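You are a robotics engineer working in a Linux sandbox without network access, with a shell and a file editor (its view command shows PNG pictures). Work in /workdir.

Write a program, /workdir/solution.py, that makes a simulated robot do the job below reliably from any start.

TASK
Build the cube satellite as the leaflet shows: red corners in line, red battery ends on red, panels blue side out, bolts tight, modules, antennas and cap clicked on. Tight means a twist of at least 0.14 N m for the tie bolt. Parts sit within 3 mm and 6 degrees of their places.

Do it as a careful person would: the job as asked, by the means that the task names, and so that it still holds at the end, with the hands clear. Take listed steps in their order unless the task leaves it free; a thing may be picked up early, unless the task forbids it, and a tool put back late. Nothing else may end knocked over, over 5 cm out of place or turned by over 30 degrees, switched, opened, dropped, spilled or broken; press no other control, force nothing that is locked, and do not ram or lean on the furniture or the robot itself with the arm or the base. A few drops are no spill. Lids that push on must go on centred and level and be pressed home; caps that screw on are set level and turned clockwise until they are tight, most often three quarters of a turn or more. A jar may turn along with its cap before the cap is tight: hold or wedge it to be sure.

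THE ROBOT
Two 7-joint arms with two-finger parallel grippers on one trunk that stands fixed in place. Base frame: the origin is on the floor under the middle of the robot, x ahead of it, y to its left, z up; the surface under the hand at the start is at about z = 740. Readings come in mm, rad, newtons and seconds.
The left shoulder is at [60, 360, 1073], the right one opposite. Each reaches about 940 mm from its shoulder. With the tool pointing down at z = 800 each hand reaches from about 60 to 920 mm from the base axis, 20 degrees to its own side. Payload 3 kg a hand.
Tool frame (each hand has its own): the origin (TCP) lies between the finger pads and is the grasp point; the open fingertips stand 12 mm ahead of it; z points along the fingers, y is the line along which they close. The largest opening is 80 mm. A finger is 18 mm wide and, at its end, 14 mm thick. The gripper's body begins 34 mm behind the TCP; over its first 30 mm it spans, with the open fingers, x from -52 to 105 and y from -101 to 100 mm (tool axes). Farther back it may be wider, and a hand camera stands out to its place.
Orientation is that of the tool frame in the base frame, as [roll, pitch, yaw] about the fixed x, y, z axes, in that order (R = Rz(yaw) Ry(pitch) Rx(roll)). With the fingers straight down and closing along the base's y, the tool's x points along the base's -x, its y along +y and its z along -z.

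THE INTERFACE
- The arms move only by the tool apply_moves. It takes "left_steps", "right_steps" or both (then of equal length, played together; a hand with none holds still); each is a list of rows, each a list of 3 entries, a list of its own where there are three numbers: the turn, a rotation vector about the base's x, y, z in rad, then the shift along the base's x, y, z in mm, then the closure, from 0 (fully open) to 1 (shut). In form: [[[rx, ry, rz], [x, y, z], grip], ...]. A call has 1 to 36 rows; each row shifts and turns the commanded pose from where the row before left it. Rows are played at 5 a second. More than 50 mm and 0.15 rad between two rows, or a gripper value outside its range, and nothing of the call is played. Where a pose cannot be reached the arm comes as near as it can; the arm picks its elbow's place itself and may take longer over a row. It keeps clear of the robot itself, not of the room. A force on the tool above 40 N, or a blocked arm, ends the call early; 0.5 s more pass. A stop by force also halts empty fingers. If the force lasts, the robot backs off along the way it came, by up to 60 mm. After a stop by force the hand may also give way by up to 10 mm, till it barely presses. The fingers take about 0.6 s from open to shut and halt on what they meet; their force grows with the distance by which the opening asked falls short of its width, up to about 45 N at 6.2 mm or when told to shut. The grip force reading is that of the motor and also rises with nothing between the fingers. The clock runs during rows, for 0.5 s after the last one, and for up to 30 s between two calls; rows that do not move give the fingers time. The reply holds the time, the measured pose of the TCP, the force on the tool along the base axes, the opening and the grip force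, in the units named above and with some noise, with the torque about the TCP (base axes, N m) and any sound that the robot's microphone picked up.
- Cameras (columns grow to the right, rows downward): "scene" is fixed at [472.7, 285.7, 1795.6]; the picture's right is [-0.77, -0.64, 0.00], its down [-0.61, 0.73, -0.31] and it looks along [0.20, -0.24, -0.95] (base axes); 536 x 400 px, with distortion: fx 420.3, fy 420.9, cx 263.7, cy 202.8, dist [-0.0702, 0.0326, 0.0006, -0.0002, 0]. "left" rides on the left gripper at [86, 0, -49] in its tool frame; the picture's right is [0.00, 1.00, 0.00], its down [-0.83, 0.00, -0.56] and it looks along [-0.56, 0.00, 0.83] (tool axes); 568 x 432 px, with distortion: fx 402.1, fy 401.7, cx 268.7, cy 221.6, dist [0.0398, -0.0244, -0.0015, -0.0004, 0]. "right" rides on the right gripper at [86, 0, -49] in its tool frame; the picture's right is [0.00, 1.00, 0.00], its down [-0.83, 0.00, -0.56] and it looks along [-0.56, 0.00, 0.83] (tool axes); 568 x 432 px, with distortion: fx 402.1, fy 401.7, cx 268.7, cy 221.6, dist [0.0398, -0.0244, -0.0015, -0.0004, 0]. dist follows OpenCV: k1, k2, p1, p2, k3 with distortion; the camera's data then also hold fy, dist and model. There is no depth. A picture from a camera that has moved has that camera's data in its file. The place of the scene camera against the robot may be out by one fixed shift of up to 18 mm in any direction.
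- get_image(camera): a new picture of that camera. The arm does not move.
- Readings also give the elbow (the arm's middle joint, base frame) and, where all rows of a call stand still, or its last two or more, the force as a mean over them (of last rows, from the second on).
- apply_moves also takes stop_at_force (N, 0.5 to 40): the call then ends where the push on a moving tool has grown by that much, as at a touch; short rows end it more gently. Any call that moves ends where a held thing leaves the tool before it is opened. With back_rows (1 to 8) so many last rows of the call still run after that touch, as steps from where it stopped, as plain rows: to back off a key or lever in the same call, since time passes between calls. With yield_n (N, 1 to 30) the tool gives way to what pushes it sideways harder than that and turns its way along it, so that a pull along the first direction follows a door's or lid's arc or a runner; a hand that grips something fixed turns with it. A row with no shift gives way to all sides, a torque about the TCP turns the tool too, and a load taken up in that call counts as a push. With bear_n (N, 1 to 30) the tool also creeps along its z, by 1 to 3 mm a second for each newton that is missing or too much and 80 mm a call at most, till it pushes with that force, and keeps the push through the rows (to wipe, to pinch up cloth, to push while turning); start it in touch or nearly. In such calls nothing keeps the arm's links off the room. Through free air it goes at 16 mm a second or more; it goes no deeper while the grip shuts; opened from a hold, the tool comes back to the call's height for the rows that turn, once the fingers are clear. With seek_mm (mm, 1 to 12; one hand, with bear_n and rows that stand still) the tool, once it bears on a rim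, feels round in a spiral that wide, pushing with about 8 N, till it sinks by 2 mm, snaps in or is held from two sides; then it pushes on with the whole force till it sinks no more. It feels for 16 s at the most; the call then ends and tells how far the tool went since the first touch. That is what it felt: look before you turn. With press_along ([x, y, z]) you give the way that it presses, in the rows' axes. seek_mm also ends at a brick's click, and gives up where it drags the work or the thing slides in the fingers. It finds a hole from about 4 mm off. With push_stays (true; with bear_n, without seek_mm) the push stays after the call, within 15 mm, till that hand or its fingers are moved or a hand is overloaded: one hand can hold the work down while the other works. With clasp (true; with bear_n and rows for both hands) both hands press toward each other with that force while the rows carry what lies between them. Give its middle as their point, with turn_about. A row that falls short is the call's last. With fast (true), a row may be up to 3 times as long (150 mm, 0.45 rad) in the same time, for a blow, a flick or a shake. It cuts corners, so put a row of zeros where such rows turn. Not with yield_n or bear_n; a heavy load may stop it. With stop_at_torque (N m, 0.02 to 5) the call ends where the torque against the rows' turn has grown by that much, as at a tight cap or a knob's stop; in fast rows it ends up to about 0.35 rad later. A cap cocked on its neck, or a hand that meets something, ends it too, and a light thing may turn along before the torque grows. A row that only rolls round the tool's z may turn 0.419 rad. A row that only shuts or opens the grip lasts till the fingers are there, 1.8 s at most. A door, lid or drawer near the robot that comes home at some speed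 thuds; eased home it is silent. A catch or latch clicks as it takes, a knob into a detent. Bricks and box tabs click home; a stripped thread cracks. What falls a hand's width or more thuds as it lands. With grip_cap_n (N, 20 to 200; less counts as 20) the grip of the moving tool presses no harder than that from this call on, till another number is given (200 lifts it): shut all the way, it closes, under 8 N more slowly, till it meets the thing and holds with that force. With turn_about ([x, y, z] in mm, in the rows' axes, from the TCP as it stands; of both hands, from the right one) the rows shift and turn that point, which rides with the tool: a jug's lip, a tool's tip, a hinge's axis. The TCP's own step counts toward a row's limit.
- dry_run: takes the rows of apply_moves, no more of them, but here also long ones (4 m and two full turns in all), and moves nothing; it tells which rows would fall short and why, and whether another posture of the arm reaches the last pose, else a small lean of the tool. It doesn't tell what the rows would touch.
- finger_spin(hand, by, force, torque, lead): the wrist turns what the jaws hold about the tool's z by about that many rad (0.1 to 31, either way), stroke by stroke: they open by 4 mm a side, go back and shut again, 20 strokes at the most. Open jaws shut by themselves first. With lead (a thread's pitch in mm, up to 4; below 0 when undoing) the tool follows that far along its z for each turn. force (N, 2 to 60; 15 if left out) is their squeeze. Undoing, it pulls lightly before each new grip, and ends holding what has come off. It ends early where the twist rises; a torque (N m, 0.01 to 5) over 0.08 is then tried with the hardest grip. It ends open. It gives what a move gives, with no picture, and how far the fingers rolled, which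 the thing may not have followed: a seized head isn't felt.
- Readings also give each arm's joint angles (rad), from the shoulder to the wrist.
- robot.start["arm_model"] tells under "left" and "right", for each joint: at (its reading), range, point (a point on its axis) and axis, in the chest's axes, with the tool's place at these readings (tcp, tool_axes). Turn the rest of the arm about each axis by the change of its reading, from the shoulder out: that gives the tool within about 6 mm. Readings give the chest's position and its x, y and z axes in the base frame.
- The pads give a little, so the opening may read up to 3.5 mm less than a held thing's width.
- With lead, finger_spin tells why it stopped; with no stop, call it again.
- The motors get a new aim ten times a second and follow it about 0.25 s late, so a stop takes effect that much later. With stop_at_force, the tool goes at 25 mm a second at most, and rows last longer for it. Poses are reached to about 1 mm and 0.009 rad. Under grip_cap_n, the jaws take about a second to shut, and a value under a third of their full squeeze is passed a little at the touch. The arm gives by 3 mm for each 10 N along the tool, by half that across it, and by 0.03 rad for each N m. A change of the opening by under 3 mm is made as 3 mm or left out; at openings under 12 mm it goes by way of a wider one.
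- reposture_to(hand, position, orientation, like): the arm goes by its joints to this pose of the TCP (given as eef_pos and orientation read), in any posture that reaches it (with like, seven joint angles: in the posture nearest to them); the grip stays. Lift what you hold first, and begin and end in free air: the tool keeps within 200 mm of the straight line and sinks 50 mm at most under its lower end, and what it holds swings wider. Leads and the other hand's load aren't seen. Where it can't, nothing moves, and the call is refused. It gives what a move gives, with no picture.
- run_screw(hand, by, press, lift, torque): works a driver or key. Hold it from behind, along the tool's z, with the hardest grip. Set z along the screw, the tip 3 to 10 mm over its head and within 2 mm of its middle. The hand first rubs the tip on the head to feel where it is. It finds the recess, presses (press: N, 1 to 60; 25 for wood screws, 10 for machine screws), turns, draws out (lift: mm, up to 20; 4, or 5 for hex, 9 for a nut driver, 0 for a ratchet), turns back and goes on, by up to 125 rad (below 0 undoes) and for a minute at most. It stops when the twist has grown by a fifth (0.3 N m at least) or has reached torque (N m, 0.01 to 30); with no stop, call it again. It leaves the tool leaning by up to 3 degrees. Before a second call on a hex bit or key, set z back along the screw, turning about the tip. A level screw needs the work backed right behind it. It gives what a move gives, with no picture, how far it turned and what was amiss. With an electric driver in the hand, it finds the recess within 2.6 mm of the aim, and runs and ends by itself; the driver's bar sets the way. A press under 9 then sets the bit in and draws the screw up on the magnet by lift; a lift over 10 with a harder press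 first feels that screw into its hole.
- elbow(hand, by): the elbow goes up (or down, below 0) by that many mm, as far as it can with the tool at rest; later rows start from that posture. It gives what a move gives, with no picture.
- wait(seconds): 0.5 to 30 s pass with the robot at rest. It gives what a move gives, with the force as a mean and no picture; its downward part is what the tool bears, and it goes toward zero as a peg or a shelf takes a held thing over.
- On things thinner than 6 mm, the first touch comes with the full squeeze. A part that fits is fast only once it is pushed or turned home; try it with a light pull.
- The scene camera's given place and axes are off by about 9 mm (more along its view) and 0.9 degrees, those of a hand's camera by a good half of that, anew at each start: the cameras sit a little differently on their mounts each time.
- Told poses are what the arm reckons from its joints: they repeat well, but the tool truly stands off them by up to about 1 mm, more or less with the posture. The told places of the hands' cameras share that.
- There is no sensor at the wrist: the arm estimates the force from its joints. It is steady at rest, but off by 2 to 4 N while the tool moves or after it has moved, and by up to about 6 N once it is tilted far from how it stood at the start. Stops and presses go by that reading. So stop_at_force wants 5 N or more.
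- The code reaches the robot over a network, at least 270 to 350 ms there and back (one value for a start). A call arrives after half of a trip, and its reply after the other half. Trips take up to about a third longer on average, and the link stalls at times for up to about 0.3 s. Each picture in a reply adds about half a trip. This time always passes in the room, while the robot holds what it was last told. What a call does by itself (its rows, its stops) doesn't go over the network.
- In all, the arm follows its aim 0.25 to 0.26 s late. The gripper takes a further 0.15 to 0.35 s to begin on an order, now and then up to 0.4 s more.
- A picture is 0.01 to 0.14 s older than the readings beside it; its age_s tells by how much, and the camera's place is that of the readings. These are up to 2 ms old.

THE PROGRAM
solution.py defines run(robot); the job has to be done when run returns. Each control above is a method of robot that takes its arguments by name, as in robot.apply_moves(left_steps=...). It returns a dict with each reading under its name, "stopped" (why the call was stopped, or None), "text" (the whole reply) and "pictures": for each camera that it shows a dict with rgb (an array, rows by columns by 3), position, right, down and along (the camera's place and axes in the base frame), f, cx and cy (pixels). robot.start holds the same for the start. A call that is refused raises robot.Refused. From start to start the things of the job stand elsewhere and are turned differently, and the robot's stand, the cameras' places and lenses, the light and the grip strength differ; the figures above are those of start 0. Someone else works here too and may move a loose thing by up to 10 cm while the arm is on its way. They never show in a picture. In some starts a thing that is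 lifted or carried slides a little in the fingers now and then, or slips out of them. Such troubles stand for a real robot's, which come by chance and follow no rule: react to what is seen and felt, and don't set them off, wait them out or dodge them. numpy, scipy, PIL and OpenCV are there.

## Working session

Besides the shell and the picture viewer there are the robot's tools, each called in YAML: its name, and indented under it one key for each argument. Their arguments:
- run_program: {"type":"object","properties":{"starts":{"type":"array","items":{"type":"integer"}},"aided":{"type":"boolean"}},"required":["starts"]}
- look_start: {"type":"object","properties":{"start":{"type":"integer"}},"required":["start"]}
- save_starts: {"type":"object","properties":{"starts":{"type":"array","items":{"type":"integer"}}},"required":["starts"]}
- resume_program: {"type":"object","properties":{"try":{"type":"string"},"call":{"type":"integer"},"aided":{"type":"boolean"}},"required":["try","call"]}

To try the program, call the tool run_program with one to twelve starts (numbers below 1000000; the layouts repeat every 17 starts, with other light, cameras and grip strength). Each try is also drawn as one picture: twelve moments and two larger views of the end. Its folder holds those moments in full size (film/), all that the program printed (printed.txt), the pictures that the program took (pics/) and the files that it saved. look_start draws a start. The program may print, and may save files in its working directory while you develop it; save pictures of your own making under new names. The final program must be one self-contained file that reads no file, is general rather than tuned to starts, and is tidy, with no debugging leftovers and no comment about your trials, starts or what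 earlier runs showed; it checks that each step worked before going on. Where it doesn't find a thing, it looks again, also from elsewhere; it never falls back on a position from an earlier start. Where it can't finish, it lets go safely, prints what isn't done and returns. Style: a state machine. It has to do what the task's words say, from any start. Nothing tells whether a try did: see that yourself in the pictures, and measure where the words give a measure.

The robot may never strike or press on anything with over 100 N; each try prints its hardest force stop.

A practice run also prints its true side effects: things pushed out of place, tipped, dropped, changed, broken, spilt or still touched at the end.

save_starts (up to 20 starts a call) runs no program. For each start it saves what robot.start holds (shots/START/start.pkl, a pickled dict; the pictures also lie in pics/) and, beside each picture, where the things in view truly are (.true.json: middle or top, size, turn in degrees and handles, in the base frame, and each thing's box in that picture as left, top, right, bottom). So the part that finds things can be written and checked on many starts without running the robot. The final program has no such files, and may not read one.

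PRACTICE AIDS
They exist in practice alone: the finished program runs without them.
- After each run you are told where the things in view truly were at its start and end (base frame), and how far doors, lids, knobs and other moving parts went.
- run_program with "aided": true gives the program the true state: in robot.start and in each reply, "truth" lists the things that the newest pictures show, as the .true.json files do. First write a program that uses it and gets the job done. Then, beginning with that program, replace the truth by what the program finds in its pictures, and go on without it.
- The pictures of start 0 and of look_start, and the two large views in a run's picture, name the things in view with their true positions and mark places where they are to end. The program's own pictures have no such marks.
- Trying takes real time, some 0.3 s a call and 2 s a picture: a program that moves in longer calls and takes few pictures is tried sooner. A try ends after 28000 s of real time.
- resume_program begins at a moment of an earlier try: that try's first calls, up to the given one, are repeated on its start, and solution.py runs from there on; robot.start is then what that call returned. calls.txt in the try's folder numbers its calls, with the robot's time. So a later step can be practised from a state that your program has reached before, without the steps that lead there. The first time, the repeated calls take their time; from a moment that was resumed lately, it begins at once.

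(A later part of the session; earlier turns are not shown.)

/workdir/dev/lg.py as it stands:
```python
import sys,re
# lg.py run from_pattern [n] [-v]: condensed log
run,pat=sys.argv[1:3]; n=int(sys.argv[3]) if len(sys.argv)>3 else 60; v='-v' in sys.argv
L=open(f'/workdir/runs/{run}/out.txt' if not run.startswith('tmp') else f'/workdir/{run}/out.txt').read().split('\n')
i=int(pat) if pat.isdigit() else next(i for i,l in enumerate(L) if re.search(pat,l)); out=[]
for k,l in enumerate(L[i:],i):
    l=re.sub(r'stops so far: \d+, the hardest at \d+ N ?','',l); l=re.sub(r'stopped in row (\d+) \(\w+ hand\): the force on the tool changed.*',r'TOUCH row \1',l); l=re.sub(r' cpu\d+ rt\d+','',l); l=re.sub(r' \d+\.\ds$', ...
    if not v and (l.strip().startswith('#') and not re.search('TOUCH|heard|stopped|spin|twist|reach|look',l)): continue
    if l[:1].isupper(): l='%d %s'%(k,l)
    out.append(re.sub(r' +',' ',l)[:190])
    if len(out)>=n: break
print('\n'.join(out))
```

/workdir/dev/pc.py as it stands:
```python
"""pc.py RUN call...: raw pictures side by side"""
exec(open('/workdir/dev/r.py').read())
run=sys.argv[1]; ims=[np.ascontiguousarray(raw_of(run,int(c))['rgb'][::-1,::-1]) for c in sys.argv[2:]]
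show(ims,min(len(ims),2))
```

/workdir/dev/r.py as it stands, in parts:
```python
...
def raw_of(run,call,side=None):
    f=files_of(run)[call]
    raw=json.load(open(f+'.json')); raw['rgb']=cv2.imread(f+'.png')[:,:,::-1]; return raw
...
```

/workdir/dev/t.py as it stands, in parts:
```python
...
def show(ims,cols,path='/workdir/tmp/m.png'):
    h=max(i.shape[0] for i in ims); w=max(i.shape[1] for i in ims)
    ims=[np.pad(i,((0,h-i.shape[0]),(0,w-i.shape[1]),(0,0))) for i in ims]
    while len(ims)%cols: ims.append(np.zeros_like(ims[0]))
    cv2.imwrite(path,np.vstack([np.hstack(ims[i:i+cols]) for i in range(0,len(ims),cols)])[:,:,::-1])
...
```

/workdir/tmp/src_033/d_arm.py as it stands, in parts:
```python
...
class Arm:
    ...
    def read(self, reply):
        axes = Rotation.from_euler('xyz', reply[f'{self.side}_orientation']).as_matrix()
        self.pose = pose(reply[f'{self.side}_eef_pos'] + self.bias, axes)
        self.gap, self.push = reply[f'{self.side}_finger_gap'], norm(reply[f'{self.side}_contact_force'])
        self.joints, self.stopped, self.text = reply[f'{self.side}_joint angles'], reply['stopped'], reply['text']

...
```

```bash
cd /workdir; n=$(grep -n "MISHAP Slip" runs/032_start29/out.txt | tail -1 | cut -d: -f1); python3 dev/lg.py 032_start29 $((n-18)) 22 -v | cut -c1-220; echo; for r in 033_start101 033_start102 033_start103 033_start107; do grep -E "plan panel" runs/$r/out.txt | cut -c1-200; echo; done
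```

```text
757 CHOOSE t694 tries 0 purple module
 plan panel (819.4 -216.3 744.0 y0.2 t0.1) right cost 4.2 w 2 pick (819.4 -218.3 818.9 y-90 l36) put (767.9 146.1 872.9 y-180 l36) to (769.9 146.1 762.0 y-89.9 t0.0) FINAL
759 APPROACH t694 tries 0 panel
 #331 l n19 (635.3 551.4 1002.7 y0 l-0) gap 37.2 gf 0 F [0, 1, 1] q [-0.5 0.2 0.1 1.9 -0. 1. -0.3]
 #333 r n18 (819.4 -219.2 863.9 y-90 l36) gap 14.4 gf 0 F [0, 0, -3] q [ 0.1 1. -0.1 1.1 0.8 1.1 1.2]
 #334 look r (819.4 -219.2 863.9 y-90 l36)
 [218] track panel rack (844.9 -169.7 740.1 y0.3 t0.1) e0.74 c0.50 n233 d[1.7 0.4 0.1]
 [219] track panel (819.4 -216.0 744.0 y0.2 t3.2) e0.50 c0.50 n36 d[-0. 0.2 -0. ]
 truth [820.0, -216.0, 785.0] -90.0 2 mine [ 818.8 -215.6 785.4]
766 PICK t705 tries 0 panel
 #335 r n2 (817.1 -217.8 856.1 y-89 l36) gap 14.4 gf 0 F [-1, 1, -1]
 #336 r n9 f7 (817.0 -218.6 818.8 y-89 l36) gap 14.4 gf 0 F [0, -1, -2]
 #337 r n3 (817.2 -218.6 818.8 y-89 l36) gap 1.8 gf 34 F [0, -1, -2]
 #338 r n2 (816.8 -218.4 826.1 y-89 l36) gap 1.8 gf 34 F [-1, 1, -2]
 held (821.0 -215.1 751.4 y0.3 t3.2) in hand [-17.2 -0.02 28.88] feeler 0
772 CARRY t712 tries 0 panel
 #339 r n36 (790.5 -30.8 918.9 y49 l-27) gap 0.0 gf 25 F [-1, 2, 0] q [ 0.4 0.8 0. 1.4 0.3 0.5 -0.7] heard: thud stopped in row 23 (right hand): the held thing left the tool; the commanded p
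 !! MISHAP Slip stopped in row 23 (right hand): the held thing left the tool; the commanded pose is now the measured one
775 RECOVER t718 tries 1 panel
 #340 r n4 (790.6 -31.2 944.1 y49 l-27) gap 0.0 gf 25 F [-1, 1, -2]
 snap 340
778 CHOOSE t720 tries 1 panel

  plan panel (820.4 -216.3 743.9 y0.2 t0.2) right cost 4.2 w 2 pick (820.1 -218.5 818.8 y-90 l36) put (767.9 145.9 872.9 y180 l36) to (770.0 145.9 762.0 y-90.1 t0.0) FINAL
  plan panel (820.1 -124.3 744.0 y0.2 t0.2) right cost 9.8 w 70.4 pick (819.5 -124.4 818.5 y-180 l6) put (820.5 -216.4 818.4 y0 l6) to (820.4 -216.3 743.9 y-179.8 t0.2) RELAY
  plan panel (820.4 -216.3 743.9 y-179.8 t0.2) right cost 5.9 w 70.4 pick (818.1 -216.4 817.7 y-180 l36) put (814.2 99.4 871.8 y180 l36) to (816.3 99.4 762.0 y179.9 t0.0) FINAL
  plan panel (868.1 -124.2 744.2 y0.2 t0.2) right cost 3.5 w 70.4 pick (866.4 -124.3 818.4 y-180 l24) put (769.8 51.6 872.2 y-90 l24) to (769.8 53.1 762.0 y89.9 t0.0) FINAL
  plan panel (868.4 -216.2 744.1 y0.2 t0.2) right cost 0.9 w 70.4 pick (867.4 -216.3 818.5 y-180 l12) put (722.8 99.5 872.4 y180 l12) to (723.5 99.5 762.0 y-0.1 t0.0) FINAL

  plan panel (820.5 -216.4 744.0 y0.2 t0.1) right cost 4.2 w 2 pick (820.6 -218.5 818.9 y-90 l36) put (768.2 145.7 872.9 y180 l36) to (770.3 145.7 762.0 y-90.1 t0.0) FINAL
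  plan panel (820.2 -124.4 744.2 y0.2 t0.1) right cost 8.4 w 70.4 pick (820.0 -124.5 818.7 y-180 l6) put (821.0 -216.5 818.5 y0 l6) to (820.5 -216.4 744.0 y-179.8 t0.1) RELAY
  plan panel (820.5 -216.4 744.0 y-179.8 t0.1) right cost 4.4 w 70.4 pick (818.5 -216.5 817.9 y-180 l36) put (814.6 99.3 871.8 y180 l36) to (816.6 99.3 762.0 y179.9 t0.0) FINAL
  plan panel (868.2 -124.2 744.1 y0.2 t0.1) right cost 3.5 w 70.4 pick (866.9 -124.3 818.3 y-180 l24) put (770.2 51.5 872.2 y-90 l24) to (770.2 52.9 762.0 y89.9 t0.0) FINAL
  plan panel (868.5 -216.2 744.0 y0.2 t0.1) right cost 0.9 w 70.4 pick (867.9 -216.3 818.4 y-180 l12) put (723.1 99.4 872.4 y180 l12) to (723.8 99.4 762.0 y-0.1 t0.0) FINAL

  plan panel (819.9 -215.7 744.0 y0.0 t0.1) right cost 4.2 w 2 pick (820.0 -217.8 818.9 y-90 l36) put (767.9 146.5 872.9 y-180 l36) to (769.9 146.5 762.0 y-89.9 t0.0) FINAL
  plan panel (819.9 -123.7 744.0 y0.0 t0.1) right cost 9.9 w 70.4 pick (819.6 -123.7 818.5 y-180 l6) put (820.4 -215.7 818.5 y0 l6) to (819.9 -215.7 744.0 y-180.0 t0.1) RELAY
  plan panel (819.9 -215.7 744.0 y-180.0 t0.1) right cost 5.9 w 70.4 pick (817.9 -215.7 817.9 y-180 l36) put (814.4 100.2 871.8 y-180 l36) to (816.4 100.2 762.0 y-179.9 t0.0) FINAL
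  plan panel (867.9 -123.7 743.9 y0.0 t0.1) right cost 3.5 w 70.4 pick (866.5 -123.7 818.1 y-180 l24) put (770.1 52.3 872.2 y-90 l24) to (770.1 53.7 762.0 y90.1 t0.0) FINAL
  plan panel (867.9 -215.7 744.0 y0.0 t0.1) right cost 0.9 w 70.4 pick (867.3 -215.7 818.4 y-180 l12) put (722.9 100.1 872.4 y-180 l12) to (723.6 100.1 762.0 y0.1 t0.0) FINAL

  plan panel (820.1 -216.4 744.1 y0.5 t0.1) right cost 4.2 w 2 pick (820.1 -218.4 818.9 y-90 l36) put (768.2 146.5 872.9 y-180 l36) to (770.3 146.5 762.0 y-89.9 t0.0) FINAL
  plan panel (819.4 -124.4 743.9 y0.5 t0.1) right cost 8.4 w 70.4 pick (818.9 -124.3 818.4 y-180 l6) put (820.4 -216.3 818.6 y0 l6) to (820.1 -216.4 744.1 y-179.5 t0.1) RELAY
  plan panel (820.1 -216.4 744.1 y-179.5 t0.1) right cost 4.5 w 70.4 pick (818.0 -216.3 817.9 y-179 l36) put (814.7 100.2 871.8 y-180 l36) to (816.7 100.2 762.0 y-179.9 t0.0) FINAL
  plan panel (867.4 -124.0 744.0 y0.5 t0.1) right cost 3.5 w 70.4 pick (865.9 -123.9 818.2 y-180 l24) put (770.4 52.3 872.2 y-90 l24) to (770.4 53.7 762.0 y90.1 t0.0) FINAL
  plan panel (868.1 -216.0 744.1 y0.5 t0.1) right cost 0.9 w 70.4 pick (867.3 -215.9 818.6 y-180 l12) put (723.2 100.1 872.4 y-180 l12) to (723.9 100.1 762.0 y0.1 t0.0) FINAL
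```

```bash
cd /workdir; for r in 033_start104 033_start105; do n=$(grep -n "MISHAP Slip" runs/$r/out.txt | tail -1 | cut -d: -f1); python3 dev/lg.py $r $((n-14)) 17 -v | cut -c1-220; echo; done; cat src/c_vision.py | sed -n 1,140p
```

```text
 #503 l n19 (635.3 550.8 1003.7 y-0 l-0) gap 50.3 gf 0 F [0, -1, 2] q [-0.3 0.2 -0. 1.9 0. 1. -0.3]
 #505 r n16 (731.2 -244.6 839.0 y-0 l12) gap 22.6 gf 0 F [-1, 0, 1] q [ 0.4 0.8 -0.3 1.4 0.2 1.1 0. ]
 #506 look r (731.2 -244.6 839.0 y-0 l12)
 [447] track antenna stand (730.7 -264.7 740.1 y-0.1 t0.1) e0.89 c0.50 n87 d[0.7 0.4 0.1]
 [448] track antenna (730.0 -245.1 744.0 y-0.1 t0.2) e0.87 c0.97 n130 d[-0.1 -0. -0. ]
1073 PICK t1706 tries 0 antenna
 #507 r n2 (731.2 -244.6 831.5 y-0 l12) gap 22.6 gf 0 F [-1, -1, 1]
 #508 r n9 f7 (731.4 -245.2 794.7 y0 l12) gap 22.6 gf 0 F [1, -2, 0]
 #509 r n3 (731.4 -245.1 794.7 y0 l12) gap 3.7 gf 32 F [1, -2, 0]
 #510 r n2 (731.2 -244.9 802.6 y0 l12) gap 3.7 gf 32 F [1, 0, 0]
 held (730.5 -244.9 752.0 y0.2 t0.2) in hand [-1.72 -0. 12.19] feeler 0
1079 BRING t1714 tries 0 antenna
 #511 r n31 (650.4 33.6 852.8 y0 l12) gap 0.0 gf 22 F [0, -2, -1] q [ 0.7 0.9 -0.2 1.3 0.3 1.2 0.4] stopped in row 23 (right hand): the held thing left the tool; the commanded pose is now th
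 !! MISHAP Slip stopped in row 23 (right hand): the held thing left the tool; the commanded pose is now the measured one
1082 RECOVER t1719 tries 1 antenna
 #512 r n4 (650.3 33.2 878.1 y0 l12) gap 0.0 gf 22 F [1, 0, -2]
 snap 512

 #498 l n19 (634.9 549.6 1003.8 y-0 l-0) gap 49.8 gf 0 F [0, 1, 0] q [-0.3 0.2 -0.1 1.9 0. 1. -0.3]
 #500 r n16 (730.8 -245.0 840.4 y-0 l12) gap 21.6 gf 0 F [0, 0, 0] q [ 0. 0.8 0.2 1.4 -0.1 1.1 0.2]
 #501 look r (730.8 -245.0 840.4 y-0 l12)
 [436] track antenna stand (729.8 -264.3 740.1 y-0.1 t0.1) e0.99 c0.50 n87 d[0.8 0.1 0.1]
 [437] track antenna (729.1 -244.5 744.0 y-0.1 t0.1) e0.82 c0.96 n130 d[-0.1 -0.1 -0. ]
1061 PICK t1684 tries 0 antenna
 #502 r n2 (730.7 -245.1 831.7 y-0 l12) gap 21.6 gf 0 F [-1, 0, 0]
 #503 r n9 f7 (731.0 -245.0 794.9 y-0 l12) gap 21.6 gf 0 F [0, 0, 1]
 #504 r n3 (731.0 -244.7 795.0 y-0 l12) gap 3.5 gf 40 F [0, 0, 0]
 #505 r n2 (730.8 -244.9 803.5 y-0 l12) gap 3.5 gf 40 F [0, -1, -1]
 held (729.7 -245.1 752.6 y-0.2 t0.2) in hand [-1.52 0. 12.54] feeler 0
1067 BRING t1691 tries 0 antenna
 #506 r n31 (650.3 31.3 852.9 y-0 l12) gap 0.0 gf 31 F [0, -1, -1] q [ 0.4 0.9 0.2 1.3 -0.1 1.2 0.6] stopped in row 23 (right hand): the held thing left the tool; the commanded pose is now t
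 !! MISHAP Slip stopped in row 23 (right hand): the held thing left the tool; the commanded pose is now the measured one
1070 RECOVER t1696 tries 1 antenna
 #507 r n4 (650.6 31.4 877.7 y-0 l12) gap 0.0 gf 32 F [1, 1, -2]
 snap 507

# ------------------------------------------------------------------ vision

MOUNT = pose((86, 0, -49), np.array([[0, 1, 0], [-0.8269, 0, -0.5624], [-0.5624, 0, 0.8269]]).T)
Fit = namedtuple('Fit', 'pose edges colour count')

# How freely a fit may shift (mm) and turn (rad) a thing along its frame's axes.
STANDING = (20, 20, 0.05, 0.001, 0.001, 0.5)
CLOSE_UP = (20, 20, 1.3, 0.002, 0.002, 0.5)
UNCALIBRATED = (20, 20, 6, 0.015, 0.015, 0.5)
LOOSE = (20, 20, 10, 0.2, 0.2, 0.5)
LEANING = (2, 2, 0.2, 0.05, 0.05, 0.04)
SETTLED = (2, 2, 1.5, 0.03, 0.03, 0.03)
FIXED = (1.2, 1.2, 0.5, 0.002, 0.002, 0.003)
GRIPPED = (0.5, 0.1, 0.5, 0.012, 0.012, 0.01)
SLID = (5, 0.1, 6, 0.012, 0.12, 0.02)
PADS = (2, 2, 2, 0.005, 0.005, 0.005)


def merit(fit):
    return (fit.edges + 0.5 * fit.colour) * min(1, fit.count / 24)


def is_sure(fit, shape):
    return merit(fit) >= shape.sure and fit.edges > 0.55 and fit.count > 0.15 * len(shape.edge)


def confirms(fit, shape, expected, within=3.5):
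    """Whether a fit is good enough; less will do where it lies just as expected."""
    miss = norm(placed(fit.pose, shape.centre) - placed(expected, shape.centre))
    return is_sure(fit, shape) or (merit(fit) > 0.7 and fit.edges > 0.45 and miss < within)


@functools.lru_cache(maxsize=None)
def fingers(gap):
    """Both fingers at this opening, in the tool's frame."""
    steps = ((14, (-5, 12)), (16.4, (-9, -5)), (20, (-15, -9)), (26, (-34, -15)))
    return Body([box(8.75, (side * gap / 2, side * (gap / 2 + thickness)), z)
                 for side in (1, -1) for thickness, z in steps])


def ramp(values, middle, width):
    return np.clip((values - middle) / width + 0.5, 0, 1)


class Picture:
    """A hand camera's picture without distortion and colour cast."""

    def __init__(self, raw, hand, mount, gain, gap=None):
        self.raw, self.mount, self.gap = raw, mount, gap
        self.focal = np.array([raw['f'], raw.get('fy', raw['f'])])
        self.centre = np.array([raw['cx'], raw['cy']])
        self.size = np.array(raw['rgb'].shape[1::-1])
        lens = np.diag([*self.focal, 1])
        lens[:2, 2] = self.centre
        maps = cv2.initUndistortRectifyMap(lens, np.array(raw.get('dist', np.zeros(5)), float), None,
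                                           lens, tuple(map(int, self.size)), cv2.CV_32FC1)
        self.valid = ((maps[0] > 3) & (maps[0] < self.size[0] - 4)
                      & (maps[1] > 3) & (maps[1] < self.size[1] - 4))
        rgb = cv2.remap(np.float32(raw['rgb']), *maps, cv2.INTER_CUBIC, borderMode=cv2.BORDER_REPLICATE)
        rgb = np.maximum(rgb, 0) * np.float32(gain)
        self.rgb = cv2.GaussianBlur(rgb / max(60, float(np.median(rgb[::8, ::8]))), (0, 0), 0.6)
        self.maps = {}
        self.taken_from(hand)

    def taken_from(self, hand):
        self.hand, self.camera = hand, hand @ self.mount
        self.eye, self.axes = self.camera[:3, 3], self.camera[:3, :3]
        self.hiders = [] if self.gap is None else [(fingers(round(self.gap) + 6), hand, 2)]

    def project(self, points):
        local = (points - self.eye) @ self.axes
        depth = np.maximum(local[..., 2:], 1)
        return local[..., :2] / depth * self.focal + self.centre, depth[..., 0]

    def ray(self, pixel):
        return self.axes @ np.append((pixel - self.centre) / self.focal, 1)

    def sample(self, image, pixels):
        """The nearest values of an image, 0 outside the picture."""
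        u = np.clip(pixels[..., 0] + 0.5, 0, self.size[0] - 1).astype(int)
        v = np.clip(pixels[..., 1] + 0.5, 0, self.size[1] - 1).astype(int)
        return image[v, u] * self.valid[v, u]

    def sees(self, points, scene):
        """Which points lie in the picture with nothing of the scene before them."""
        shown = self.sample(self.valid, self.project(points)[0])
        for body, where, grow in self.hiders + [(*s, -0.15) for s in scene]:
            back = inv(where)
            eye, rays = placed(back, self.eye), (points - self.eye) @ where[:3, :3]
            test = shown & (norm(np.cross(unit(rays), body.centre - eye), axis=1) < body.radius + 4)
            if test.any():
                reach = 1 - 0.8 / norm(rays[test], axis=1)
                shown[test] = body.first_hit(eye, rays[test], grow) > reach
        return shown

    def hsv(self):
        return cv2.split(cv2.cvtColor(self.rgb, cv2.COLOR_RGB2HSV))

    def colour(self, name):
        """How much each pixel is of that colour, from 0 to 1."""
        if name not in self.maps:
            hue, saturation, value = self.hsv
            if name == 'dark':
                self.maps[name] = 1 - ramp(value, 0.62, 0.2)
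            elif name == 'plain':
                self.maps[name] = 1 - ramp(saturation, 0.33, 0.15) * ramp(value, 0.3, 0.1)
            else:
                middle, width, least = HUES[name]
                least *= 1 - 0.45 * ramp(value, 1.45, 0.5)  # Glare bleaches a colour.
                self.maps[name] = (ramp(saturation, least, 0.15) * ramp(value, 0.12, 0.08)
                                   * (1 - ramp(abs((hue - middle + 180) % 360 - 180), width, 6)))
        return self.maps[name]

    def flow(self, blur):
        """The smoothed direction of the edges, as the cosine and sine of twice their angle."""
        if blur not in self.maps:
            root = np.sqrt(self.rgb)
            gx, gy = cv2.Sobel(root, -1, 1, 0, scale=1 / 8), cv2.Sobel(root, -1, 0, 1, scale=1 / 8)
            xx, yy, xy = (cv2.transform(m, np.ones((1, 3))) for m in (gx * gx, gy * gy, gx * gy))
            weight = max(1, 0.6 * blur) / (xx + yy + 0.03 ** 2)
            self.maps[blur] = [cv2.GaussianBlur(m * weight, (0, 0), blur) for m in (yy - xx, -2 * xy)]
        return self.maps[blur]

    def patches(self, colour, split):
        """Yields middle and area in pixels of each patch of a colour; with split also of its halves."""
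        mask = np.uint8(self.colour(colour) > 0.5)
        if colour == 'dark':
            mask = cv2.morphologyEx(mask, cv2.MORPH_OPEN, np.ones((7, 7), np.uint8))
        else:
            mask = cv2.morphologyEx(mask, cv2.MORPH_CLOSE, np.ones((7, 7), np.uint8))
        count, labels, stats, middles = cv2.connectedComponentsWithStats(mask)
        for label in range(1, count):
            yield middles[label], stats[label, cv2.CC_STAT_AREA]
            if split and stats[label, cv2.CC_STAT_AREA] > 400:
                pixels = np.argwhere(labels == label)[:, ::-1]
                offsets = pixels - middles[label]
                for axis, side in itertools.product(np.linalg.eigh(offsets.T @ offsets)[1].T, (1, -1)):
                    half = pixels[side * offsets @ axis > 0]
                    yield half.mean(0), len(half)
```

```bash
cd /workdir; sed -n 140,390p src/c_vision.py; cat dev/r.py
```

```text
                    yield half.mean(0), len(half)


class Edges:
    """The picture's edges that lie across a shape's visible edge points."""

    def __init__(self, picture, shape, where, scene, reach):
        points, along = shape.outline(where, picture.eye)
        shown = picture.sees(points, [(shape, where)] + scene)
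        self.points, along = points[shown], along[shown]
        pixels, depth = picture.project(self.points)
        tangent = unit(picture.project(self.points + 0.2 * along)[0] - pixels)
        normal = tangent[:, ::-1] * (-1, 1)
        # Pixels along the normal for each mm that a point moves.
        self.gain = np.c_[normal * picture.focal, -(normal * (pixels - picture.centre)).sum(1)]
        self.gain = self.gain / depth[:, None] @ picture.axes.T
        steps = np.arange(-reach - 1, reach + 1.1, 0.5)
        self.strength = self.offset = np.zeros((len(pixels), len(steps) - 4))
        if not len(pixels):
            return
        profile = 0
        for side in (-1.5, 0, 1.5):
            grid = np.float32((pixels + side * tangent)[:, None] + normal[:, None] * steps[:, None])
            profile += cv2.remap(picture.rgb, grid[..., 0], grid[..., 1], cv2.INTER_CUBIC,
                                 borderMode=cv2.BORDER_REPLICATE) / 3
        slope = norm(profile[:, 2:] - profile[:, :-2], axis=2)
        before, here, after = slope[:, :-2], slope[:, 1:-1], slope[:, 2:]
        contrast = here / (0.4 + profile[:, 2:-2].mean(2))
        self.strength = np.sqrt(contrast) * ((here > before) & (here >= after) & (contrast > 0.03))
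        self.offset = steps[2:-2] + 0.25 * (before - after) / np.minimum(before - 2 * here + after, -1e-9)

    def misses(self, shift, width):
        """Distance to the likeliest edge once the points have shifted, and its weight."""
        miss = self.offset - shift[:, None]
        best = (self.strength / (1 + (miss / width) ** 2)).argmax(1)
        rows = np.arange(len(best))
        miss, strength = miss[rows, best], self.strength[rows, best]
        return miss * (strength > 0), np.minimum(strength / 0.3, 1) / (1 + (miss / width) ** 2) ** 2

    def slopes(self, frame):
        """Pixels for each shift along and turn about the frame's axes."""
        axes = frame[:3, :3]
        return np.c_[self.gain @ axes, np.cross(self.points - frame[:3, 3], self.gain) @ axes]

    def matched(self):
        return ((self.strength > 0) & (abs(self.offset) < 1)).any(1)


def solve(edges, slopes, so_far, freedom, widths):
    """The step that best lays the points on the edges, held back by freedom."""
    stiffness = 4 / np.square(freedom)
    step = np.zeros(len(freedom))
    for width in widths:
        matrix, vector = np.diag(stiffness), -stiffness * (so_far + step)
        for some, slope in zip(edges, slopes):
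            miss, weight = some.misses(slope @ step, width)
            matrix += slope.T * weight @ slope
            vector += slope.T @ (weight * miss)
        step += np.linalg.solve(matrix, vector)
    return step


def judge(pictures, shape, where, scene):
    """How well the edges and the colours of a shape at this pose show in the pictures."""
    matched, shares = [], {}
    points, normals = placed(where, shape.face), shape.normal @ where[:3, :3].T
    for picture in pictures:
        matched.extend(Edges(picture, shape, where, scene, 2).matched())
        shown = (unit(picture.eye - points) * normals).sum(1) > 0.2
        shown[shown] = picture.sees(points[shown], [(shape, where)] + scene)
        pixels = picture.project(points)[0]
        for name in set(shape.face_colour[shown]):
            shares.setdefault(name, []).extend(
                picture.sample(picture.colour(name), pixels[shown & (shape.face_colour == name)]))
    shares = [np.mean(values) for values in shares.values() if len(values) >= 4]
    return Fit(where, np.mean(matched or [0]), np.mean(shares or [0.5]), len(matched))


def refine(pictures, shape, where, scene, freedom, frame=None, reaches=(7, 4, 2), prior=None):
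    """Fits a shape to the edges near a pose. The freedom counts from prior, in frame."""
    prior = where if prior is None else prior
    frame = pose(prior[:3, 3]) if frame is None else frame
    local = inv(frame) @ where @ inv(prior) @ frame
    twist = np.r_[local[:3, 3], turn_of(local[:3, :3])]
    for reach in reaches:
        edges = [Edges(picture, shape, where, scene, reach) for picture in pictures]
        pivot = shifted(frame, frame[:3, :3] @ twist[:3])
        twist += solve(edges, [some.slopes(pivot) for some in edges], twist, freedom,
                       np.geomspace(0.7 * reach, max(0.7, 0.25 * reach), 4))
        where = nudged(prior, twist, frame)
    return judge(pictures, shape, where, scene)


def rough_scores(picture, shape, poses, blur):
    """A quick measure of agreement for many poses at once."""
    local = np.float32(inv(picture.camera) @ poses)
    axes, origin = local[:, :3, :3].transpose(0, 2, 1), local[:, None, :3, 3]
    eye = -(axes @ origin.transpose(0, 2, 1))[..., 0]

    def facing(points, normals):
        return eye @ normals.T > (points * normals).sum(1)

    def flatten(points):
        return points[..., :2] / np.maximum(points[..., 2:], 1)

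    some = np.linspace(0, len(shape.edge) - 1, min(len(shape.edge), 220)).astype(int)
    points, along = np.float32(shape.edge[some]) @ axes + origin, np.float32(shape.along[some]) @ axes
    rounded = shape.side[some] != 0
    points[:, rounded] += shape.side[some][rounded, None] * unit(
        np.cross(along[:, rounded], points[:, rounded]))
    shown = facing(shape.edge[some], shape.flanks[0][some]) | facing(shape.edge[some], shape.flanks[1][some])
    flat = flatten(points)
    du, dv = (along[..., k] - flat[..., k] * along[..., 2] for k in (0, 1))
    cosine, sine = (picture.sample(m, flat * picture.focal + picture.centre) for m in picture.flow(blur))
    agreement = (cosine * (du * du - dv * dv) + sine * 2 * du * dv) / (du * du + dv * dv + 1e-6)
    score = (agreement * shown).sum(1) / (shown.sum(1) + 1)
    names = set(shape.face_colour)
    for name in names:
        some = np.flatnonzero(shape.face_colour == name)
        some = some[np.linspace(0, len(some) - 1, min(len(some), 50)).astype(int)]
        pixels = flatten(np.float32(shape.face[some]) @ axes + origin) * picture.focal + picture.centre
        shown = facing(shape.face[some], shape.normal[some])
        share = (picture.sample(picture.colour(name), pixels) * shown).sum(1) + 0.5
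        score += 0.7 * share / (shown.sum(1) + 1) / len(names)
    return score


def scattered(poses, shape, spread_by, frame, random):
    """Each pose and many at random around it, spread along and about the frame's axes."""
    poses = np.repeat(poses, 40, axis=0)
    twists = random.normal(size=(len(poses), 6)) * spread_by
    twists[::40] = 0
    if frame is None:
        pivots = poses[:, :3, :3] @ shape.centre + poses[:, :3, 3]
    else:
        twists, pivots = twists @ np.kron(np.eye(2), frame[:3, :3].T), frame[:3, 3]
    turns = turn(twists[:, 3:])
    poses[:, :3, :3] = turns @ poses[:, :3, :3]
    poses[:, :3, 3] = (turns @ (poses[:, :3, 3] - pivots)[..., None])[..., 0] + pivots + twists[:, :3]
    return poses


def best_guesses(pictures, shape, poses, spread_by, frame=None):
    """Scatters poses around the best ones, ever closer, and returns a few different ones."""
    random = np.random.default_rng(0)
    probes = shape.edge[::len(shape.edge) // 8]
    for blur, count, scale in ((5, 12, 1), (5, 8, 0.6), (2, 8, 0.35), (2, 6, 0.2), (1, 3, 0)):
        scores = sum(rough_scores(picture, shape, poses, blur) for picture in pictures)
        marks = probes @ poses[:, :3, :3].transpose(0, 2, 1) + poses[:, None, :3, 3]
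        best = []
        while len(best) < count and np.isfinite(scores).any():
            index = scores.argmax()
            best.append(poses[index])
            scores[norm(marks - marks[index], axis=2).mean(1) < 0.02 * blur * shape.radius + 1] = -np.inf
        poses = scattered(best, shape, np.multiply(spread_by, scale), frame, random)
    return best


def track(pictures, shape, where, scene, freedom, frame=None):
    """The best fit of a shape that is known to be near a pose."""
    spread_by = np.minimum(freedom, (4, 4, 4, 0.12, 0.12, 0.08))
    guesses = [where] + best_guesses(pictures, shape, np.array([where] * 6), spread_by, frame)
    return max((refine(pictures, shape, guess, scene, freedom, frame, (4, 2, 2), where)
                for guess in guesses), key=merit)


def in_fingers(pictures, shape, expected, scene):
    """The pose of a held thing. It may have slid between the pads or, if it is long, swung about their line.

    Both show in the edges that run along that line, so these count most.
    """
    hand = pictures[0].hand
    closing = unit(hand[:3, 1] * (1, 1, 0))
    frame = pose(hand[:3, 3], np.transpose([np.cross(closing, UP), closing, UP]))

    def rated(where, doubt):
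        where = refine(pictures, shape, where, scene, GRIPPED, frame, (4, 2, 2)).pose
        edges = [Edges(picture, shape, where, scene, 2) for picture in pictures]
        weights = np.concatenate([some.misses(np.zeros(len(some.points)), 1)[1] for some in edges])
        telling = abs(unit(np.vstack([some.gain for some in edges])) @ closing) < 0.7
        means = [(weights[group].sum() + 8) / (group.sum() + 16) for group in (telling, ~telling)]
        return 0.7 * means[0] + 0.3 * means[1] - doubt, where

    swings = np.arange(-7.5, 8, 1.5) if hand[2, 3] - shape.lowest(expected) > 50 else [0]
    best = 0.3, expected
    for slide in (0, -2, -4, -6, -8, 2):
        if not slide or best[0] < 0.72:
            starts = [(nudged(expected, np.array([0, 0, slide, 0, np.radians(swing), 0]), frame),
                       0.015 * abs(swing) + 0.15 * bool(slide)) for swing in swings]
            best = max(best, *(rated(*start) for start in starts), key=lambda rating: rating[0])
    if best[0] < 0.55:
        far_off = rated(track(pictures, shape, expected, scene, SLID, frame).pose, 0.2)
        best = max(best, far_off, key=lambda rating: rating[0])
    return best[1]


def search(pictures, shape, rests, scene, freedom=STANDING, levels=(TABLE,), split=False):
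    """Fits of a shape to each fitting patch of its key colour, the best first.

    rests are the poses in which it may lie on one of the levels, but for place and yaw.
    With split it is also found where it touches something of the same colour.
    """
    fits, tried = [], []
    spread_by = np.minimum(freedom, [0.07 * shape.radius + 1.5] * 2 + [3, 0.15, 0.15, 0.09])
    yaws = np.array([at(yaw=yaw) for yaw in range(0, 360, 10)])
    for picture in pictures:
        for pixel, area in picture.patches(shape.key, split):
            ray, poses = picture.ray(pixel), []
            for rest, anchor, level in itertools.product(rests, shape.anchors, levels):
                depth = (level + placed(rest, anchor)[2] - picture.eye[2]) / min(ray[2], -1e-3)
                if 40 < depth < 700 and 0.2 < area * depth ** 2 / picture.focal.prod() / shape.area < 3:
                    spot = picture.eye + depth * ray
                    turned = yaws @ rest
                    turned[:, :3, 3] = spot - turned[:, :3, :3] @ anchor
                    poses.extend(turned)
            if not poses or any(norm(spot - other) < 8 for other in tried):
                continue
            tried.append(spot)
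            fit = max((refine(pictures, shape, guess, scene, freedom)
                       for guess in best_guesses(pictures, shape, np.array(poses), spread_by)), key=merit)
            if fit.edges > 0.35:
                fits.append(max(fit, track(pictures, shape, fit.pose, scene, freedom), key=merit))
    return sorted(fits, key=merit, reverse=True)


def right_way_up(pictures, shape, fit, scene):
    """The fit or its twin upside down, whichever has more speaking for it."""
    flipped = fit.pose @ pose(shape.centre) @ at(roll=180) @ pose(-shape.centre)
    twin = refine(pictures, shape, flipped, scene, SETTLED, reaches=(4, 2))
    return max(fit, twin, key=lambda fit: (fit.edges - 0.5) * fit.count / len(shape.edge) + fit.colour)


def calibrate(sightings, jig):
    """The camera's true mount and the jig's pose.

    A sighting is a shape, its pose before the camera, and the hand's pose; None for what rides on the hand.
    """
    def unpack(x):
        return MOUNT @ pose(x[:3], turn(x[3:6] / 500)), jig @ at(*x[6:])

    def misses(x):
        mount, where = unpack(x)
        result = [x / (10, 10, 10, 10, 10, 10, 99, 99, 0.3, 99)]
        for shape, seen, hand in sightings:
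            expected = inv(mount) if hand is None else inv(hand @ mount) @ where
            a, b = placed(seen, shape.marks), placed(expected, shape.marks)
            result.append((unit(a) - unit(b)).ravel() * (1500 if hand is None else 600))
        return np.concatenate(result)

    return unpack(least_squares(misses, np.zeros(10), loss='soft_l1').x)
exec(open('/workdir/dev/t.py').read())
@functools.lru_cache(None)
def files_of(run):
    calls=[int(l.split()[0][1:]) for l in open(f'/workdir/runs/{run}/out.txt') if ' look ' in l and l.strip().startswith('#')]
    return dict(zip(calls,[f[:-4] for f in sorted(glob.glob(f'/workdir/runs/{run}/pics/*.png'),key=lambda f:int(os.path.basename(f).split('_')[0])) if '/000_' not in f]))
def raw_of(run,call,side=None):
    f=files_of(run)[call]
    raw=json.load(open(f+'.json')); raw['rgb']=cv2.imread(f+'.png')[:,:,::-1]; return raw
def pic_of(run,info):
    return Picture(raw_of(run,info['call']),info['hand'],inv(info['hand'])@info['camera'],info['gain'],info['gap'])
def fits_of(run): return pickle.load(open(f'/workdir/runs/{run}/fits.pkl','rb'))
W=World()
def shape_of(name):
    for t in W.things:
        if t.name==name: return t.shape
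        if t.name+'+'==name: return t.full
```

```bash
cd /workdir; python3 dev/pc.py 033_start106 244 246 248 256
```

```text
(no output)
```

View /workdir/tmp/m.png

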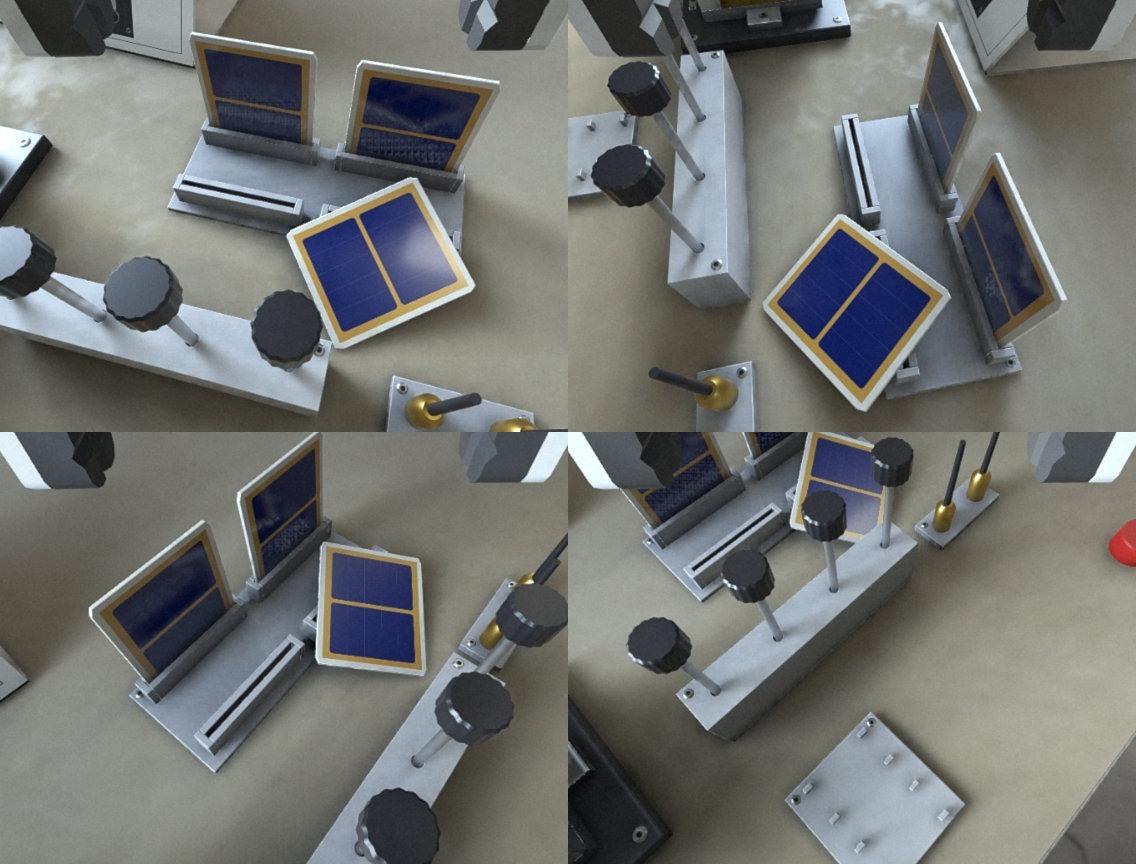

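```bash
cd /workdir; n=$(grep -n "MISHAP Slip" runs/032_start29/out.txt | tail -1 | cut -d: -f1); python3 dev/lg.py 032_start29 $n 200 -v | grep look | head -12; python3 dev/lg.py 033_start101 "plan panel" 70 -v | grep -E "look|plan"
```

```text
 #342 look r (764.1 -29.5 909.0 y25 l-4)
 #344 look r (808.1 -80.9 901.1 y90 l-12)
 #346 look r (757.1 35.5 900.7 y-40 l-12)
 #349 look r (873.6 -77.0 908.7 y19 l-28)
 #352 look r (611.4 -142.9 961.7 y21 l10)
 #354 look r (774.0 -197.4 941.2 y13 l4)
 #356 look r (799.3 -198.0 944.6 y78 l12)
 #358 look r (798.7 -186.7 944.2 y-52 l12)
 #361 look r (860.6 -86.8 910.5 y19 l-28)
 #363 look r (611.9 -143.2 961.4 y21 l10)
 #365 look r (608.7 -367.4 961.2 y-1 l10)
 #367 look r (776.0 -223.5 926.3 y11 l12)
 plan panel (820.4 -216.3 743.9 y0.2 t0.2) right cost 4.2 w 2 pick (820.1 -218.5 818.8 y-90 l36) put (767.9 145.9 872.9 y180 l36) to (770.0 145.9 762.0 y-90.1 t0.0) FINAL
 #278 look r (820.1 -217.9 863.9 y-90 l36)
 #285 look r (766.8 146.2 937.1 y180 l36)
 #287 look r (767.2 146.2 928.8 y180 l36)
 plan panel (820.1 -124.3 744.0 y0.2 t0.2) right cost 9.8 w 70.4 pick (819.5 -124.4 818.5 y-180 l6) put (820.5 -216.4 818.4 y0 l6) to (820.4 -216.3 743.9 y-179.8 t0.2) RELAY
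 #302 look r (817.8 -126.6 863.9 y-180 l6)
 #308 look r (820.2 -216.1 847.8 y0 l6)
 #310 look r (820.9 -217.2 840.2 y-0 l6)
```

```bash
cd /workdir; python3 - <<'E'
exec(open('/workdir/dev/r.py').read())
ims=[np.ascontiguousarray(raw_of(r,c)['rgb'][::-1,::-1]) for r,c in (('032_start29',342),('032_start29',344),('032_start29',346),('033_start101',302))]
show(ims,2)
E
```

```text
(no output)
```

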